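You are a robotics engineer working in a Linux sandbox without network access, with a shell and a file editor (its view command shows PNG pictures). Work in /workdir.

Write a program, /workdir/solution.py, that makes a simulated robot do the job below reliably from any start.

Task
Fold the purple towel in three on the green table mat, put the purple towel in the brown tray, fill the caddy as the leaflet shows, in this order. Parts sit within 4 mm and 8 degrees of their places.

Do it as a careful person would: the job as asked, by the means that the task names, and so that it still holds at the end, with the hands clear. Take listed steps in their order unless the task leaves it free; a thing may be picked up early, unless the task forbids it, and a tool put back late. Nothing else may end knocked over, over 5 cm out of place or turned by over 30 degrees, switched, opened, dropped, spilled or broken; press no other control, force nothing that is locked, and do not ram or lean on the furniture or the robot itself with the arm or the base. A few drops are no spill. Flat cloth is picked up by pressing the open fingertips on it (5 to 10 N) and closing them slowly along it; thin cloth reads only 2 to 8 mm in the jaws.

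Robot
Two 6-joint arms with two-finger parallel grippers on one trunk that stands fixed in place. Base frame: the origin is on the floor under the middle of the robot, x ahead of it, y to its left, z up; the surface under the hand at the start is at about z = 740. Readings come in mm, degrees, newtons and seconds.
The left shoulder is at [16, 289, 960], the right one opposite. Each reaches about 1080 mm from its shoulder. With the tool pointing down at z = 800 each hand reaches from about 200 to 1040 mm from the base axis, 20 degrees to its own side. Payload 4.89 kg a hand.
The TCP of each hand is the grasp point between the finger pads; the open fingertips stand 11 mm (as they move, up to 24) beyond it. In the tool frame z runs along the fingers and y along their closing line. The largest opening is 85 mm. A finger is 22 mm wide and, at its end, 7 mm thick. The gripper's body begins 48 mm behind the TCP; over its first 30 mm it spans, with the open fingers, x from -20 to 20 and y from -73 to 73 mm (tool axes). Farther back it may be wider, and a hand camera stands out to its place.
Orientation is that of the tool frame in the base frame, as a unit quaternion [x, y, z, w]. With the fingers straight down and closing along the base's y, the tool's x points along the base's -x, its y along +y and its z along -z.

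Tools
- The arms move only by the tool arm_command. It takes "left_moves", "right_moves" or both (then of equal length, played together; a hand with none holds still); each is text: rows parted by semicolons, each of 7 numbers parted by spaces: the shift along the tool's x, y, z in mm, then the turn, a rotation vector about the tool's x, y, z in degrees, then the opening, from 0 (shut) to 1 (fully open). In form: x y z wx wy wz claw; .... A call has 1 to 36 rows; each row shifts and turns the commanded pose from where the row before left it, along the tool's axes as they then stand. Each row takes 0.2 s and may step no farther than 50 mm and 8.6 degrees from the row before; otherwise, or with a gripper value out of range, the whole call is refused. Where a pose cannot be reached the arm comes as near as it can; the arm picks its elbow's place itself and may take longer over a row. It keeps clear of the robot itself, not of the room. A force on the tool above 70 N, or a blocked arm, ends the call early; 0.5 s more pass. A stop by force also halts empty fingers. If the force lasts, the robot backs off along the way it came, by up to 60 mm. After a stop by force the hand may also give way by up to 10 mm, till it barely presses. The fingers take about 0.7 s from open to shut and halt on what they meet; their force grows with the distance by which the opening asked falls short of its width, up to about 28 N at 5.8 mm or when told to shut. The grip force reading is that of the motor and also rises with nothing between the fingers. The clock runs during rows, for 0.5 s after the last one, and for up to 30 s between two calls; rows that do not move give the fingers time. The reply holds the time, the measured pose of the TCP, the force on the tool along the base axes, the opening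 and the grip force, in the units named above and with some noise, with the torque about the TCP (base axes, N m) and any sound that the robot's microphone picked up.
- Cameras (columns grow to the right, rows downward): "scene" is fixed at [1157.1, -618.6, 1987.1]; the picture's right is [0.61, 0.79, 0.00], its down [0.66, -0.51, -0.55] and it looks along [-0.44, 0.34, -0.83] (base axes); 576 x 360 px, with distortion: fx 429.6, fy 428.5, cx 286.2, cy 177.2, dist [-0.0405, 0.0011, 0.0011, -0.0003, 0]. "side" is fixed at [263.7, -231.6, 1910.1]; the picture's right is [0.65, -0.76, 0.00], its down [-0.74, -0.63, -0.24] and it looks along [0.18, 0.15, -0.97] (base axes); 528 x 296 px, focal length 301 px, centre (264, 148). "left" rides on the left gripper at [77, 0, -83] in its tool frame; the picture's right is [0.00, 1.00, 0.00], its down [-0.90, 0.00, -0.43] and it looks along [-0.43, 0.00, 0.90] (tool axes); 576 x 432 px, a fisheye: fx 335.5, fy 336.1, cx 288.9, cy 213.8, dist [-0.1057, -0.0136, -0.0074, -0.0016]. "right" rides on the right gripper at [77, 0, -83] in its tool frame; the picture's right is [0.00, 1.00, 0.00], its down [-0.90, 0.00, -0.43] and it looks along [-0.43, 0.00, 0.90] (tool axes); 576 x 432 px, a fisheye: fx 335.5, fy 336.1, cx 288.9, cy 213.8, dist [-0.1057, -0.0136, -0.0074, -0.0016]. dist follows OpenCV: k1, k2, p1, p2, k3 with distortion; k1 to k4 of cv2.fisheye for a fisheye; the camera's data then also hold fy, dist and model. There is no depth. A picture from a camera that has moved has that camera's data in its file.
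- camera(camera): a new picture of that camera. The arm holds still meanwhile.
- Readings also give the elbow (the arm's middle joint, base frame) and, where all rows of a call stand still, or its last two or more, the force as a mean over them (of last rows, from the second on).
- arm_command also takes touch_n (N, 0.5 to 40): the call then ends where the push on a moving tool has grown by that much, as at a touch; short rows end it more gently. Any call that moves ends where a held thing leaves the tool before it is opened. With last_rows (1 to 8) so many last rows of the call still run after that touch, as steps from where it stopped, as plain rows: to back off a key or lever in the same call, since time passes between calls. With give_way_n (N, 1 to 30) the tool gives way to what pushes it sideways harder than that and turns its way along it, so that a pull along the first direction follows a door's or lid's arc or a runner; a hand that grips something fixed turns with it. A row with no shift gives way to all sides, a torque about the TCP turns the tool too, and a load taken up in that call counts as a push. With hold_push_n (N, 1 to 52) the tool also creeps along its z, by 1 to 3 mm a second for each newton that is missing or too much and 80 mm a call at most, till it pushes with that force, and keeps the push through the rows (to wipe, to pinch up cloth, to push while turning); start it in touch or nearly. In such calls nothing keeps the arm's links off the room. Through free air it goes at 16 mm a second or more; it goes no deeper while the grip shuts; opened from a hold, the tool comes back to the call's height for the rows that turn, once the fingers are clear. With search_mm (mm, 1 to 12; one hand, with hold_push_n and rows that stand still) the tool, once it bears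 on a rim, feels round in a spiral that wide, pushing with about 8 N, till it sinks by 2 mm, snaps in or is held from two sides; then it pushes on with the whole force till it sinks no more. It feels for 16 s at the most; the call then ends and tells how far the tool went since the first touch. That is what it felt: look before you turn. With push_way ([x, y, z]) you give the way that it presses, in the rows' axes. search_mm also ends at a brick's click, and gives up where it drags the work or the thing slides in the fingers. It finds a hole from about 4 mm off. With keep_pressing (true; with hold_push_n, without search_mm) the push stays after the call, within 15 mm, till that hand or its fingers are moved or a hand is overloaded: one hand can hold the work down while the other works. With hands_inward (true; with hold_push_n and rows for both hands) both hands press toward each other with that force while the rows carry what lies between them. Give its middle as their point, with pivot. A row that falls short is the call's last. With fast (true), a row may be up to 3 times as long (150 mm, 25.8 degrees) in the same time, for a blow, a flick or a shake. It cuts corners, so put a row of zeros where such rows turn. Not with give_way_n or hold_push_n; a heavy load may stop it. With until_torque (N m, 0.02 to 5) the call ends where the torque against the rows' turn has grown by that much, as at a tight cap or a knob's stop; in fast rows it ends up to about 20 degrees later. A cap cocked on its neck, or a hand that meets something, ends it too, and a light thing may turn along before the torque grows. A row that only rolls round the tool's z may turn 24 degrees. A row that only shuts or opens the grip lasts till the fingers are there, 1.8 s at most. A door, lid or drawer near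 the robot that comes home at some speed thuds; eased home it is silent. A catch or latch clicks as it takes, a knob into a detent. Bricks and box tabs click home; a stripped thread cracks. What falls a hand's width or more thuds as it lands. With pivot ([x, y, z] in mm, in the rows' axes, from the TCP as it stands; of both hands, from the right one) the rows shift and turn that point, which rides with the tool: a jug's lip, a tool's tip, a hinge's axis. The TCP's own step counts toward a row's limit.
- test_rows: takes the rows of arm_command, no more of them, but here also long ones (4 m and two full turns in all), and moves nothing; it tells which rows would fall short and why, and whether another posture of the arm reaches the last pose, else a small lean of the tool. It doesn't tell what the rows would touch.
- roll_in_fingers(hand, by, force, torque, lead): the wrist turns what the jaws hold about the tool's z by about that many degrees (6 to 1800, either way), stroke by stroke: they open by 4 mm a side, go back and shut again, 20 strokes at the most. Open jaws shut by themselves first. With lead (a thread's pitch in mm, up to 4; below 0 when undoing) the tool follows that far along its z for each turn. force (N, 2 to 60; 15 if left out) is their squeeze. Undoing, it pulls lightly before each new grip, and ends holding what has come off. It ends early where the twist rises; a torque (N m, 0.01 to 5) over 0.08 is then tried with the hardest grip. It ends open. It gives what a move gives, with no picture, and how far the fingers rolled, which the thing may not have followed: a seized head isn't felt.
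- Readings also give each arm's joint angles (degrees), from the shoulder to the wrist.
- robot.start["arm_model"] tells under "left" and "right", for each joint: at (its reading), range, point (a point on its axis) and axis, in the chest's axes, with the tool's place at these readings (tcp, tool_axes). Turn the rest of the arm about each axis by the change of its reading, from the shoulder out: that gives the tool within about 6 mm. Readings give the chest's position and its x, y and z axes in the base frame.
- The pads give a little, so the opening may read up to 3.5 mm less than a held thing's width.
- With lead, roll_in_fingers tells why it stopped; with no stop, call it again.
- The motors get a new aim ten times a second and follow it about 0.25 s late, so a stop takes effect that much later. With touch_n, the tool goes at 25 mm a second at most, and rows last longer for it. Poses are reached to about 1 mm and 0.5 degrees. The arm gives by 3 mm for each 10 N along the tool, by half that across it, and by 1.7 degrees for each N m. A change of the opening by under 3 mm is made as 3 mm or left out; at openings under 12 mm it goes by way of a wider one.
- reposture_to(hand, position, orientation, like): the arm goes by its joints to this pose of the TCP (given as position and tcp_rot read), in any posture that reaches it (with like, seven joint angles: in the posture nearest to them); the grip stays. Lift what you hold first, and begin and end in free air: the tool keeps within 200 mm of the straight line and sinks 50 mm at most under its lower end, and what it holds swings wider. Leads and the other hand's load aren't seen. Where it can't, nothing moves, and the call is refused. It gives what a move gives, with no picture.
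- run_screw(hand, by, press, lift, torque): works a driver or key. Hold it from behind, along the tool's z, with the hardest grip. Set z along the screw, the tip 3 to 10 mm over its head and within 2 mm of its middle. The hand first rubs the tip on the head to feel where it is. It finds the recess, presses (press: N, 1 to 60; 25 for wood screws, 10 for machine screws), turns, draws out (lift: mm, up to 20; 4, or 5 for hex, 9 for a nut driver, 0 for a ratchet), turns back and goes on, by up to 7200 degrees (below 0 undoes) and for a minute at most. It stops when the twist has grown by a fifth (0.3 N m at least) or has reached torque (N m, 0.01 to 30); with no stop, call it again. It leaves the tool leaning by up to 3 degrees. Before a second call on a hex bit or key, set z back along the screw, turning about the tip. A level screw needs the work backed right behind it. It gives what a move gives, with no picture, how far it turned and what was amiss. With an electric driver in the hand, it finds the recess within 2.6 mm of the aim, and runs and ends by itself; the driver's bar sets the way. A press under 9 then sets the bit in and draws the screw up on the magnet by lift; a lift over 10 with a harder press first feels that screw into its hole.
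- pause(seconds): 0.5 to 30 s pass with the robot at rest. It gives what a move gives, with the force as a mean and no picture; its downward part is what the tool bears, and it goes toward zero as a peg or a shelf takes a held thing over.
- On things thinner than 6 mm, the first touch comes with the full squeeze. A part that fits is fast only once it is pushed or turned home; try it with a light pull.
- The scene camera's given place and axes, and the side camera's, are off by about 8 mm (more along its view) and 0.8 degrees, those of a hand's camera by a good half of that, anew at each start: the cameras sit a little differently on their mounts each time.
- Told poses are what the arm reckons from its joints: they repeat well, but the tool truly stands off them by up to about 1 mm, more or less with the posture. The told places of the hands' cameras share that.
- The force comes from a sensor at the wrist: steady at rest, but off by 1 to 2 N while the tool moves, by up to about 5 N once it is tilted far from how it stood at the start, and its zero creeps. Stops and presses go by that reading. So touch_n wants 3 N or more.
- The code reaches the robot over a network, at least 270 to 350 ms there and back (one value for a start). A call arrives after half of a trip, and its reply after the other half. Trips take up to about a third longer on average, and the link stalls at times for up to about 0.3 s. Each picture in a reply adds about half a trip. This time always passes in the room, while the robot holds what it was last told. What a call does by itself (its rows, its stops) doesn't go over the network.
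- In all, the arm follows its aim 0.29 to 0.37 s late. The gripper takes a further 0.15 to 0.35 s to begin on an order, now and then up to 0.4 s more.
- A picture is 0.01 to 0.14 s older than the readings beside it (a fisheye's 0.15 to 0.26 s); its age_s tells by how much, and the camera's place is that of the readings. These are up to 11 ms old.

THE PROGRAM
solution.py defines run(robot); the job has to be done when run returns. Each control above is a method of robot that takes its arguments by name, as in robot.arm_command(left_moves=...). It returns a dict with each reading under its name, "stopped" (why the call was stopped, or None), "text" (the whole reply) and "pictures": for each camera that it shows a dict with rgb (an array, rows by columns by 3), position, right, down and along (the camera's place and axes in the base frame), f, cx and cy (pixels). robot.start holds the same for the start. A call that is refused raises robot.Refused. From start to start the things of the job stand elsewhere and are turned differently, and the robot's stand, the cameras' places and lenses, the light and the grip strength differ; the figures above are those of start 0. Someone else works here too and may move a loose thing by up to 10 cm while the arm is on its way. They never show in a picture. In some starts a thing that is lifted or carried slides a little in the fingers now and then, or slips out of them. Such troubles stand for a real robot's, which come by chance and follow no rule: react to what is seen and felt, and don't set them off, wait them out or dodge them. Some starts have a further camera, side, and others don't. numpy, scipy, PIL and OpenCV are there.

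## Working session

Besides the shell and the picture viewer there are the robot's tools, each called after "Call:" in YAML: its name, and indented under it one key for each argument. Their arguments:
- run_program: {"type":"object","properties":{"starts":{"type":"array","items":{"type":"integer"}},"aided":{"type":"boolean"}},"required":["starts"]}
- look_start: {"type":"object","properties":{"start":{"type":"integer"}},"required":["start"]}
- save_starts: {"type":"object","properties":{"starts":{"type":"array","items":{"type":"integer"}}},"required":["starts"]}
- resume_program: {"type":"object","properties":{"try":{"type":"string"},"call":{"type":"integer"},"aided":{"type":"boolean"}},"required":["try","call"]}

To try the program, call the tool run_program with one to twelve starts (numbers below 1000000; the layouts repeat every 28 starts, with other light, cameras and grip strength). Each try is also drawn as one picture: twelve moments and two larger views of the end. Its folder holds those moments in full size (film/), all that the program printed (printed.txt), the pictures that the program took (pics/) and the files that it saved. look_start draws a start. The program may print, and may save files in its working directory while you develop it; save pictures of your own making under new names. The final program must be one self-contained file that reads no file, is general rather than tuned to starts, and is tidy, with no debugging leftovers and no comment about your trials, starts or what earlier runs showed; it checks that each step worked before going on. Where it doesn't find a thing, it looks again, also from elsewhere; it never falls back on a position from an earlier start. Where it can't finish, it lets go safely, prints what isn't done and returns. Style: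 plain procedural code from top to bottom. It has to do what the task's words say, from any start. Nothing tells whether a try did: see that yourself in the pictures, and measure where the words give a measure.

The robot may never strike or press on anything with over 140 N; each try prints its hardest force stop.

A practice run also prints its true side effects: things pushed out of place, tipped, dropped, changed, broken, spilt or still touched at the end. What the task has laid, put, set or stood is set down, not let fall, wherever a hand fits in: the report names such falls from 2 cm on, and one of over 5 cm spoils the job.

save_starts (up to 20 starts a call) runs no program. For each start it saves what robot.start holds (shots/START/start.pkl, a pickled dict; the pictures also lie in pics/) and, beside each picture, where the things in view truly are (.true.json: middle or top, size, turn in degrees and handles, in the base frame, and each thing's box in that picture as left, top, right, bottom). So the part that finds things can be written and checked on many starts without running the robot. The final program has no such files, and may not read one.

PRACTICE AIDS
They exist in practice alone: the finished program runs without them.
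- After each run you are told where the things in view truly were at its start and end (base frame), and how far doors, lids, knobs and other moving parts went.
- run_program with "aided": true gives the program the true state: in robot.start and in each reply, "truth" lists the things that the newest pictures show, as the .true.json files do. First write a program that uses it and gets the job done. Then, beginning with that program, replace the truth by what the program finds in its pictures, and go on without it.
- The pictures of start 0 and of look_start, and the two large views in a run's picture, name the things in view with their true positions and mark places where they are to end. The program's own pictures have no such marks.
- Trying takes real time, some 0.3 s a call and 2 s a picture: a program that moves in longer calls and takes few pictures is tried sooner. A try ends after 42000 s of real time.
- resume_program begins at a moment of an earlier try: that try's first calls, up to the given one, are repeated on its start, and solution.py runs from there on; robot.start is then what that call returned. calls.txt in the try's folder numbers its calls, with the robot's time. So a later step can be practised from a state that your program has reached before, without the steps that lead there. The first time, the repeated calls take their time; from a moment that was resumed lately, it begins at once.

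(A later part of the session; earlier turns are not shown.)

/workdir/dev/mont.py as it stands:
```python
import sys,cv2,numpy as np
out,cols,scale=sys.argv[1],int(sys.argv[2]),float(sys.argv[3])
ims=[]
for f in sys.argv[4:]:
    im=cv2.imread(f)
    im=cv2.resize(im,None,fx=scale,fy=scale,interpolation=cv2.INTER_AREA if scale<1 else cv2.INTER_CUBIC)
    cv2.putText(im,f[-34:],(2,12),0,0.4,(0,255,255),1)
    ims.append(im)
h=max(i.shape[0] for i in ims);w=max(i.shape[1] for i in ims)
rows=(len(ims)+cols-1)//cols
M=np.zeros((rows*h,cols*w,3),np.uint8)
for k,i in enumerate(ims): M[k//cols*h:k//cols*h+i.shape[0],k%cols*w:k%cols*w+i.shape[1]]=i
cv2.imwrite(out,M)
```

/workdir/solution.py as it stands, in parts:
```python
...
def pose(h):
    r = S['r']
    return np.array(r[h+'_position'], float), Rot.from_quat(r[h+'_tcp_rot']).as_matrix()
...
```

```bash
cd /workdir; mkdir -p src; cat > src/p0_head.py <<'E'
"""Fold the towel in three, lay it in the tray, then fill the soap caddy.

Lengths are in mm and angles in degrees. A pose is a pair (position, rotation matrix) in the base frame.
"""
import itertools

import cv2
import numpy as np
from scipy.optimize import least_squares
from scipy.spatial import cKDTree
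from scipy.spatial.transform import Rotation

HANDS = ("left", "right")
UP = np.array([0.0, 0.0, 1.0])
TABLE = 740.0
CLEAR = TABLE + 135.0  # at this TCP height the empty fingers pass over every part

state = {}


def require(condition, trouble):
    if not condition:
        raise RuntimeError(trouble)


# ---------------------------------------------------------------- geometry

def unit(v):
    return v / np.linalg.norm(v, axis=-1, keepdims=True).clip(1e-9)


def turn(vector):
    return Rotation.from_rotvec(vector, degrees=True).as_matrix()


def turn_vector(R):
    return Rotation.from_matrix(R).as_rotvec(degrees=True)


def heading(v):
    return np.degrees(np.arctan2(v[1], v[0]))


def angle_between(a, b):
    return np.degrees(np.arccos(np.clip(a @ b, -1, 1)))


def swing(a, b):
    """The shortest turn that takes direction a to direction b, as a rotation vector."""
    return unit(np.cross(a, b)) * angle_between(a, b)


def at_height(p, z):
    return np.array([p[0], p[1], z])


def down(yaw=0.0, tilt=0.0):
    """Fingers down; a positive tilt swings them away from the camera's side."""
    return turn(yaw * UP) @ turn([0, -tilt, 0]) @ np.diag([-1.0, 1.0, -1.0])


def grid(xs, ys, zs):
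    return np.array(list(itertools.product(xs, ys, zs)), float)


def circle(radius, count):
    a = np.arange(count) * 2 * np.pi / count
    return radius * np.c_[np.cos(a), np.sin(a), np.zeros(count)]


E
cat > src/p1_motion.py <<'E'
# ---------------------------------------------------------------- the arms' shape and reach

UPPER_ARM, FOREARM, WRIST_ASIDE, WRIST, TOOL = 425.0, 392.0, 134.0, 100.0, 242.0
LINK_RADII = np.array([60, 60, 50, 55, 40, 40, 40, 40, 22, 20, 14.0])


def other(hand):
    return HANDS[hand == "left"]


def tip_reach(opening):
    """How far the fingertips stand beyond the TCP."""
    return np.sqrt(57.15 ** 2 - (opening / 2 - 5.5) ** 2) - 33.15


def gripper_boxes(opening):
    """Boxes (low corner, high corner) round the fingers, knuckles, body and camera, in the tool frame."""
    tip, w = tip_reach(opening), opening / 2
    finger = [((-11, w, tip - 16), (11, w + 8, tip)), ((-11, w, tip - 42), (11, w + 14, tip - 16)),
              ((-19, w, tip - 80), (19, w + 31, tip - 42))]
    mirrored = [((a[0], -b[1], a[2]), (b[0], -a[1], b[2])) for a, b in finger]
    body = [((-20, -45, -80), (20, 45, -48)), ((-20, -70, -115), (20, 70, -66)),
            ((-40, -42, -200), (40, 42, -78)), ((40, -20, -125), (100, 20, -76))]
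    return np.array(finger + mirrored + body)


def arm_links(hand, p, R):
    """End points of the arm's links at a tool pose, from the base out; None where it is out of reach."""
    base, side = state["base"][hand], 1 if hand == "right" else -1
    x, y, z = R.T
    joint = p - TOOL * z
    away = np.hypot(*(joint - base)[:2])
    if away < 190:
        return None
    bearing = np.radians(heading(joint - base)) - side * np.arcsin(WRIST_ASIDE / away)
    out = np.array([np.cos(bearing), np.sin(bearing), 0])
    aside = side * np.array([-out[1], out[0], 0])
    axis = side * unit(np.cross(z, aside))
    wrist = joint - WRIST * axis - WRIST_ASIDE * aside
    span = np.linalg.norm(wrist - base)
    if not 125 < span < UPPER_ARM + FOREARM - 10 or abs(z @ aside) > 0.93 or angle_between(axis, -x) > 166:
        return None
    rise = np.arctan2((wrist - base)[2], (wrist - base) @ out)
    rise += np.arccos((UPPER_ARM ** 2 + span ** 2 - FOREARM ** 2) / (2 * UPPER_ARM * span))
    elbow = base + UPPER_ARM * (out * np.cos(rise) + UP * np.sin(rise))
    return np.array([(base - 200 * UP, base + 20 * UP), (base + 38 * aside, base + 145 * aside),
                     (base + 138 * aside, elbow + 138 * aside), (elbow + 27 * aside, elbow + 147 * aside),
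                     (elbow + 7 * aside, wrist + 7 * aside), (wrist - 13 * aside, wrist + 127 * aside),
                     (joint - 110 * axis, joint + 10 * axis), (joint - 20 * z, p - 110 * z),
                     (p - 63 * z - 50 * y, p - 63 * z + 50 * y), (p - 110 * z + 40 * x, p - 88 * z + 80 * x),
                     (p - 45 * y, p + 45 * y)])


def link_gaps(first, second):
    """The gap between every link of one arm and every link of another."""
    along = np.linspace(0, 1, 15)[:, None, None]
    offset = (first[:, 0] + along * (first[:, 1] - first[:, 0]))[:, :, None] - second[:, 0]
    way = second[:, 1] - second[:, 0]
    share = ((offset * way).sum(-1) / (way * way).sum(-1)).clip(0, 1)
    return np.linalg.norm(offset - share[..., None] * way, axis=-1).min(0) - LINK_RADII[:, None] - LINK_RADII


def arm_room(poses):
    """Spare room of the arms at these poses, to themselves, each other and the table; below 0 is too tight."""
    arms = [arm_links(hand, *pose[:2]) for hand, pose in poses.items()]
    if any(links is None for links in arms):
        return -1000.0
    room = [link_gaps(*arms).min() - 28] if len(arms) == 2 else []
    for links in arms:
        gaps = link_gaps(links, links)
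        room += [gaps[5:, :2].min() - 38, gaps[6:, 2].min() - 38, gaps[8:, 4].min() - 30,
                 links[5:7, :, 2].min() - TABLE - 135, links[6:, :, 0].min() - 175]
    return min(room)


# ---------------------------------------------------------------- moving

def measured(hand):
    reply = state["reply"]
    return np.array(reply[hand + "_position"], float), Rotation.from_quat(reply[hand + "_tcp_rot"]).as_matrix()


def width(hand):
    return state["reply"][hand + "_width"]


def aim(hand):
    return state["aim"][hand]


def to(p=None, R=None, opening=None, rows=1):
    """A waypoint; what is left out stays as it is."""
    return p, R, opening, rows


def settle(hands=HANDS):
    """Let the arms come to rest and take up the commanded poses from the readings."""
    state["reply"] = state["robot"].pause(seconds=0.5)
    for hand in hands:
        p, R = measured(hand)
        push = -R[:, 2] @ np.array(state["reply"][hand + "_wrist_force"])
        state["aim"][hand] = (p + 0.3 * push * R[:, 2] * (push > 2), R, aim(hand)[2])


def interpolate(ways, step):
    """Cut the hands' waypoints into rows that are played together."""
    paths = {hand: [aim(hand)] for hand in ways}
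    for leg in zip(*ways.values()):
        count, changes = 1, {}
        for hand, (p, R, opening, rows) in zip(ways, leg):
            p0, R0, opening0 = paths[hand][-1]
            changes[hand] = (np.zeros(3) if p is None else p - p0,
                             np.zeros(3) if R is None else turn_vector(R0.T @ R),
                             0 if opening is None else opening - opening0)
            sizes = np.linalg.norm(changes[hand][0]) / step, np.linalg.norm(changes[hand][1]) / 8.4
            count = max(count, rows, int(np.ceil(max(sizes))))
        for hand, (shift, twist, spread) in changes.items():
            p0, R0, opening0 = paths[hand][-1]
            paths[hand] += [(p0 + s * shift, R0 @ turn(s * twist), opening0 + s * spread)
                            for s in np.arange(1, count + 1) / count]
    return paths


def row_text(path):
    rows = [(*R0.T @ (p - p0), *turn_vector(R0.T @ R), np.clip(opening / 85, 0, 1))
            for (p0, R0, _), (p, R, opening) in zip(path, path[1:])]
    return ";".join(" ".join(f"{value:.4f}" for value in row) for row in rows)


def move(ways, step=48.0, **options):
    """Take the hands through their waypoints. Returns why they stopped early, or None."""
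    paths = interpolate(ways, step)
    for first in range(0, len(next(iter(paths.values()))) - 1, 36):
        pieces = {hand: path[first:first + 37] for hand, path in paths.items()}
        reply = state["robot"].arm_command(**{h + "_moves": row_text(piece) for h, piece in pieces.items()}, **options)
        state["reply"] = reply
        state["aim"].update({hand: piece[-1] for hand, piece in pieces.items()})
        why = reply["stopped"] or ("out of reach" if "out of reach" in reply["text"] else None)
        log_move(pieces, options, why)  #DEV
        astray = any(np.linalg.norm(measured(hand)[0] - aim(hand)[0]) > 7 for hand in ways)
        if why or astray or "hold_push_n" in options:
            settle(ways)
        if why:
            return why
    return None


def route(hand, goal, floor, bulge):
    """Poses from the hand's place to a goal: up, round the arm's base the way the wrist allows, and down."""
    base, ends = state["base"][hand], []
    for p, R in (aim(hand)[:2], goal[:2]):
        lean, bearing = swing(-UP, R[:, 2]), heading(p - base)
        wrist = heading(p - TOOL * R[:, 2] - base) + (15 if hand == "left" else -15)
        yaw = (heading(turn(-lean) @ -R[:, 0]) - wrist + 180) % 360 - 180 + wrist
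        ends.append(np.r_[np.hypot(*(p - base)[:2]), bearing, max(p[2], floor), yaw, lean])
    poses = []
    for s in np.linspace(0, 1, 25):
        away, bearing, z, yaw, *lean = ends[0] + s * (ends[1] - ends[0])
        hump = np.sin(np.pi * s)
        p = base + turn(bearing * UP)[:, 0] * (away + bulge * hump)
        poses.append((at_height(p, z), turn(np.array(lean) * (1 - hump * abs(bulge) / 120)) @ down(yaw)))
    return poses


def thin_out(routes):
    """As few waypoints along the routes as keep each step within one row."""
    count = 1
    for poses in routes.values():
        pairs = list(zip(poses, poses[1:]))
        far = max(np.linalg.norm(b[0] - a[0]) for a, b in pairs) / 47
        wide = max(np.linalg.norm(turn_vector(a[1].T @ b[1])) for a, b in pairs) / 8.2
        count = max(count, int(np.ceil(max(far, wide) * len(pairs))))
    ways = {hand: [] for hand in routes}
    for hand, poses in routes.items():
        for place in np.arange(count + 1) / count * (len(poses) - 1):
            i = min(int(place), len(poses) - 2)
            (p0, R0), (p1, R1), s = poses[i], poses[i + 1], place - i
            ways[hand].append((p0 + s * (p1 - p0), R0 @ turn(s * turn_vector(R0.T @ R1))))
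    return ways


def plan_travel(goals, floor):
    for bulge in (0, 50, -50, 110, -110):
        routes = {hand: route(hand, goal, floor, bulge) for hand, goal in goals.items()}
        steps = [{**state["aim"], **dict(zip(routes, poses))} for poses in zip(*routes.values())]
        least = max(-25, min(0, arm_room(steps[0]), arm_room(steps[-1]))) - 3
        if all(arm_room(poses) >= least for poses in steps[2:]):
            return thin_out(routes)
    return None


def travel(goals, floor=CLEAR):
    """Bring hands through free air to their goals (pose and opening). Returns why not, or None."""
    planned = plan_travel(goals, floor)
    if planned is None:
        log("NO WAY", {h: (g[0], g[1][:, 2], aim(h)[0]) for h, g in goals.items()})  #DEV
        return "no clear way"
    rises = any(aim(hand)[0][2] < floor - 1 for hand in goals)
    ways = {hand: [to(*poses[0])] * rises + [to(p, R, goals[hand][2]) for p, R in poses[1:]]
            + [to(*goals[hand][:3])] for hand, poses in planned.items()}
    return move(ways)


def rest_pose(hand):
    """A pose beside the work, out of the other arm's way."""
    base = state["base"][hand]
    return np.array([base[0] + 380, base[1] * 1.1, TABLE + 260]), down(), 85.0


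def make_way(hand):
    """Send the other hand aside, so that this one has the table to itself."""
    goal = rest_pose(other(hand))
    if np.linalg.norm(aim(other(hand))[0] - goal[0]) > 20 and travel({other(hand): goal}):
        require(not travel({h: rest_pose(h) for h in HANDS}), "the arms are in each other's way")


def begin(robot):
    start = robot.start
    chest, axes = np.array(start["chest position"]), np.array(start["chest axes"])
    state.clear()
    start = dev_start(robot)  #DEV
    state.update(robot=robot, reply=start, things={}, mount={hand: np.zeros(6) for hand in HANDS},
                 base={hand: chest + np.array(start["arm_model"][hand]["point"][0]) @ axes for hand in HANDS})
    state["aim"] = {hand: (*measured(hand), min(width(hand), 85.0)) for hand in HANDS}


E
cat > src/dev.py <<'E'
def log(*a):
    with np.printoptions(precision=1, suppress=True, linewidth=250):
        with open('log.txt', 'a') as f: print(*[round(float(v), 2) if isinstance(v, (float, np.floating)) else v for v in a], file=f)
def log_move(pieces, options, why):
    r = state['reply']
    extra = [l[:150] for l in r['text'].split('\n') if not l.startswith(('left_', 'right_', 'chest', 'time', 'left joints', 'right joints', 'stopped', 'stops so', 'hardest'))]
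    log('   t=%.1f' % r['time_s'], *[x for h in pieces for x in (h[0], measured(h)[0], 'e', measured(h)[0] - aim(h)[0], 'F', np.array(r[h + '_wrist_force']), 'w', r[h + '_width'])], options or '', (why or '')[:90], extra or '')
def dev_start(robot):
    s = robot.start
    if 'left_position' not in s or 'arm_model' not in s:
        s = {**s, **robot.pause(seconds=0.5), 'pictures': s['pictures'], 'arm_model': {'left': {'point': [[60, 420, 0]]}, 'right': {'point': [[60, -420, 0]]}}}
    return s
TRUTH = {}
SHOTS = []
def log_view(reply, view, tag=''):
    import pickle
    for t in reply.get('truth', []): TRUTH[t['name']] = t
    SHOTS.append(1)
    pic = dict(next(iter(reply['pictures'].values())))
    pic['png'] = cv2.imencode('.png', pic.pop('rgb')[..., ::-1])[1]
    h = next(iter(reply['pictures']))
    pickle.dump(dict(pic=pic, cam=h, truth=dict(TRUTH), tag=tag, opening=width(h) if h in HANDS else 0, tool=measured(h) if h in HANDS else None, mount=state['mount'].get(h)), open('v%03d.pkl' % len(SHOTS), 'wb'))
    log('   view', len(SHOTS), h, tag)
E
cat > dev/collect.py <<'E'
def view_pose(target, yaw, tilt, distance):
    R = down(yaw, tilt)
    ray = R @ unit(np.array([-0.3, 0, 1]))
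    return target - distance * ray - R @ np.array([77, 0, -83.]), R, 85.
def shot(h, tag):
    log_view(state['robot'].camera(camera=h), None, tag)
def run(robot):
    begin(robot); rng = np.random.default_rng(0)
    for t in robot.start['truth']: TRUTH[t['name']] = t
    m = np.array(TRUTH['green table mat']['top'])
    def see(h, target, opts, dist, tag):
        for yaw, tilt in opts:
            g = view_pose(target, yaw, tilt, dist)
            if g[0][2] > CLEAR - 10 and arm_room({**state['aim'], h: g}) > 0 and not travel({h: g}):
                shot(h, tag); return True
    travel({'left': rest_pose('left')})
    see('right', m + (0, -330, 0), [(0, -12), (0, 0), (0, 10)], 400, 'tray')
    see('right', m + (0, 0, 0), [(0, -12), (0, 0), (0, 10)], 380, 'towel')
    see('right', m + (0, 60, 0), [(90, -10), (90, 0), (60, 10)], 380, 'towel')
    make_way('left')
    see('left', m + (0, 250, 0), [(0, -12), (0, 0), (0, 10)], 360, 'survey')
    see('left', m + (-20, 400, 0), [(0, -20), (0, -10), (0, 10)], 360, 'survey')
    c = np.array(TRUTH['white soap caddy']['centre'])
    for y in (80, -10, -100): see('left', c, [(y, 5), (y, 15), (y, -10), (y, -25)], 230, 'caddy')
    for n in ('slatted drainer', 'pink soap', 'small orange bottle', 'small green bottle', 'small blue bottle'):
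        c = np.array(TRUTH[n]['centre']); y = rng.uniform(-110, -20)
        see('left', c, [(y, 0), (y, -15), (y, -30), (0, -30), (0, -40)], 215 + 756 - c[2], n)
E
cat src/p0_head.py src/dev.py src/p1_motion.py dev/collect.py > solution.py
```

```text
(no output)
```

Call:
run_program:
  starts: [12,27]
  aided: true

```text
start 12: the program ran to its end; ended at 50 s after 28 calls; force stops 0; side effects: none; picture: runs/018_start12/film.png
truly, at the start (base frame, mm): purple towel middle [555.0, -109.0, 743.0], its own corners [[399.0, -333.0, 744.0], [697.0, -336.0, 743.0], [705.0, 106.0, 745.0], [407.0, 109.0, 743.0]], 100% lying open; green table mat top [555.0, -110.0, 740.0], turned -90.0 degrees; tray top [562.0, -470.0, 745.0], turned -86.0 degrees; white soap caddy middle [695.0, 214.0, 759.0], turned -88.0 degrees; slatted drainer middle [376.0, 289.0, 755.0], turned 36.0 degrees; pink soap middle [559.0, 204.0, 757.0], turned 165.0 degrees; small orange bottle middle [484.0, 82.0, 781.0], turned -62.0 degrees; small green bottle middle [562.0, 88.0, 781.0], turned -98.0 degrees; small blue bottle middle [568.0, 313.0, 784.0], turned -35.0 degrees; caddy board middle [540.0, 235.0, 744.0], turned -90.0 degrees; brown tray middle [562.0, -470.0, 754.0], turned -86.0 degrees; green linen box middle [710.0, 420.0, 775.0], turned -90.0 degrees; leaflet middle [922.0, 57.0, 873.0], turned -75.0 degrees
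truly, at the end (base frame, mm): purple towel middle [555.0, -109.0, 743.0], its own corners [[399.0, -333.0, 744.0], [697.0, -336.0, 743.0], [705.0, 106.0, 745.0], [407.0, 109.0, 743.0]], 100% lying open; green table mat top [555.0, -110.0, 740.0], turned -90.0 degrees; tray top [562.0, -470.0, 745.0], turned -86.0 degrees; white soap caddy middle [695.0, 214.0, 759.0], turned -88.0 degrees; slatted drainer middle [376.0, 289.0, 755.0], turned 36.0 degrees; pink soap middle [559.0, 204.0, 757.0], turned 165.0 degrees; small orange bottle middle [484.0, 82.0, 781.0], turned -62.0 degrees; small green bottle middle [562.0, 88.0, 781.0], turned -98.0 degrees; small blue bottle middle [568.0, 313.0, 784.0], turned -35.0 degrees; caddy board middle [540.0, 235.0, 744.0], turned -90.0 degrees; green linen box middle [710.0, 420.0, 775.0], turned -90.0 degrees; brown tray middle [562.0, -470.0, 754.0], turned -86.0 degrees; leaflet middle [922.0, 57.0, 873.0], turned -75.0 degrees; banded pack of pillowcases middle [478.0, -886.0, 967.0], turned 179.0 degrees; banded pack of pillowcases middle [478.0, -886.0, 932.0], turned -178.0 degrees; banded pack of pillowcases middle [477.0, -886.0, 897.0], turned -178.0 degrees

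start 27: the program ran to its end; ended at 49 s after 28 calls; force stops 0; side effects: none; picture: runs/018_start27/film.png
truly, at the start (base frame, mm): purple towel middle [405.0, -109.0, 743.0], its own corners [[249.0, -333.0, 744.0], [547.0, -336.0, 743.0], [555.0, 106.0, 745.0], [257.0, 109.0, 743.0]], 100% lying open; green table mat top [405.0, -110.0, 740.0], turned -90.0 degrees; tray top [401.0, -477.0, 745.0], turned -89.0 degrees; white soap caddy middle [490.0, 191.0, 759.0], turned -141.0 degrees; slatted drainer middle [256.0, 280.0, 756.0], turned -122.0 degrees; pink soap middle [341.0, 240.0, 757.0], turned 100.0 degrees; small orange bottle middle [329.0, 89.0, 781.0], turned 148.0 degrees; small green bottle middle [361.0, 162.0, 784.0], turned -72.0 degrees; small blue bottle middle [350.0, 297.0, 784.0], turned -90.0 degrees; leaflet middle [761.0, 71.0, 873.0], turned -72.0 degrees; green linen box middle [547.0, 424.0, 775.0], turned -88.0 degrees; caddy board middle [390.0, 235.0, 744.0], turned -90.0 degrees; brown tray middle [401.0, -477.0, 754.0], turned -89.0 degrees; teal t-shirt middle [740.0, -613.0, 770.0], its own corners (two of the hem, then the upper outer ends) [[686.0, -629.0, 741.0], [698.0, -567.0, 741.0], [722.0, -517.0, 741.0], [785.0, -631.0, 741.0]], the middle of its top edge [728.0, -562.0, 773.0], 21% lying open
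truly, at the end (base frame, mm): purple towel middle [405.0, -109.0, 743.0], its own corners [[249.0, -333.0, 744.0], [547.0, -336.0, 743.0], [555.0, 106.0, 745.0], [257.0, 109.0, 743.0]], 100% lying open; green table mat top [405.0, -110.0, 740.0], turned -90.0 degrees; tray top [401.0, -477.0, 745.0], turned -89.0 degrees; white soap caddy middle [490.0, 191.0, 759.0], turned -141.0 degrees; slatted drainer middle [256.0, 280.0, 756.0], turned -122.0 degrees; pink soap middle [341.0, 240.0, 757.0], turned 100.0 degrees; small orange bottle middle [329.0, 89.0, 781.0], turned 148.0 degrees; small green bottle middle [361.0, 162.0, 784.0], turned -72.0 degrees; small blue bottle middle [350.0, 297.0, 784.0], turned -90.0 degrees; caddy board middle [390.0, 235.0, 744.0], turned -90.0 degrees; green linen box middle [547.0, 424.0, 775.0], turned -88.0 degrees; brown tray middle [401.0, -477.0, 754.0], turned -89.0 degrees; teal t-shirt middle [740.0, -613.0, 770.0], its own corners (two of the hem, then the upper outer ends) [[686.0, -629.0, 741.0], [698.0, -567.0, 741.0], [722.0, -517.0, 741.0], [785.0, -631.0, 741.0]], the middle of its top edge [728.0, -562.0, 773.0], 21% lying open; banded pack of pillowcases middle [328.0, -886.0, 967.0], turned 179.0 degrees; leaflet middle [761.0, 71.0, 873.0], turned -72.0 degrees; banded pack of pillowcases middle [328.0, -886.0, 932.0], turned -178.0 degrees
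```

```bash
cd /workdir; d=$(ls -d runs/* | tail -1); cut -c1-170 $d/log.txt; ls $d; python3 dev/mont.py /tmp/m.jpg 4 0.8 $(ls runs/*_start12/pics/*.png | grep -v /000_ | head -12)
```

```text
   t=2.5 l [439.9 461.8 999.4] e [ 0.  -0.1 -0.6] F [0. 0. 0.] w 85.2   
   t=4.9 r [ 430.  -439.6 1041.3] e [-0.3  0.4 -0.2] F [-0.5 -0.6 -0.3] w 85.2   
   view 1 right tray
   t=8.5 r [ 431.6 -109.7 1021.9] e [-0.3  0.3  0.4] F [-0.5 -1.  -0.3] w 85.2   
   view 2 right towel
   t=12.6 r [ 405.1  -33.  1022.1] e [ 0.1 -0.1 -0.2] F [-0.5  0.   0.3] w 85.2   
   view 3 right towel
   t=16.8 r [ 439.2 -462.  1000.7] e [-0.7  0.1  0.7] F [0.  0.  0.3] w 85.2   
   t=19.6 l [ 433.6  139.6 1001.2] e [ 0.  -0.4 -0.4] F [-0.6 -0.4 -0.4] w 85.2   
   view 4 left survey
   t=22.2 l [450. 290. 995.] e [ 0.3  0.  -0.1] F [-1.1 -1.4 -0.8] w 85.2   
   view 5 left survey
   t=26.1 l [489.9 189.2 896.3] e [ 0.1 -0.7 -0.4] F [-0.4  0.6  0.1] w 85.2   
   view 6 left caddy
   t=30.1 l [489.7 190.9 896.6] e [ 0.8 -0.3 -0.1] F [-0.2  0.3  0.1] w 85.2   
   view 7 left caddy
   t=34.0 l [490.9 191.4 896.3] e [ 0.7 -0.7 -0.4] F [-0.7 -0.1 -0.1] w 85.2   
   view 8 left caddy
   t=37.1 l [284.5 242.3 870.1] e [ 0.3 -0.7 -0.7] F [-0.3  0.1 -0.1] w 85.2   
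   view 9 left slatted drainer
   t=40.1 l [342.6 223.2 878.6] e [ 0.4 -1.3 -0.4] F [-0.6  0.4 -0.1] w 85.2   
   view 10 left pink soap
   t=42.6 l [322.9  67.  879.3] e [ 0.2 -0.5 -0.7] F [-0.2  0.1  0. ] w 85.2   
   view 11 left small orange bottle
   t=45.0 l [354.4 139.1 879.5] e [ 0.8 -0.8 -0.6] F [-0.7 -0.3  0. ] w 85.2   
   view 12 left small green bottle
   t=48.5 l [369.  282.1 879.6] e [ 0.4 -1.  -0.5] F [-0.1 -0.4  0. ] w 85.2   
   view 13 left small blue bottle
calls.txt
film
film.png
log.txt
pics
printed.txt
solution.py
v001.pkl
v002.pkl
v003.pkl
v004.pkl
v005.pkl
v006.pkl
v007.pkl
v008.pkl
v009.pkl
v010.pkl
v011.pkl
v012.pkl
v013.pkl
```

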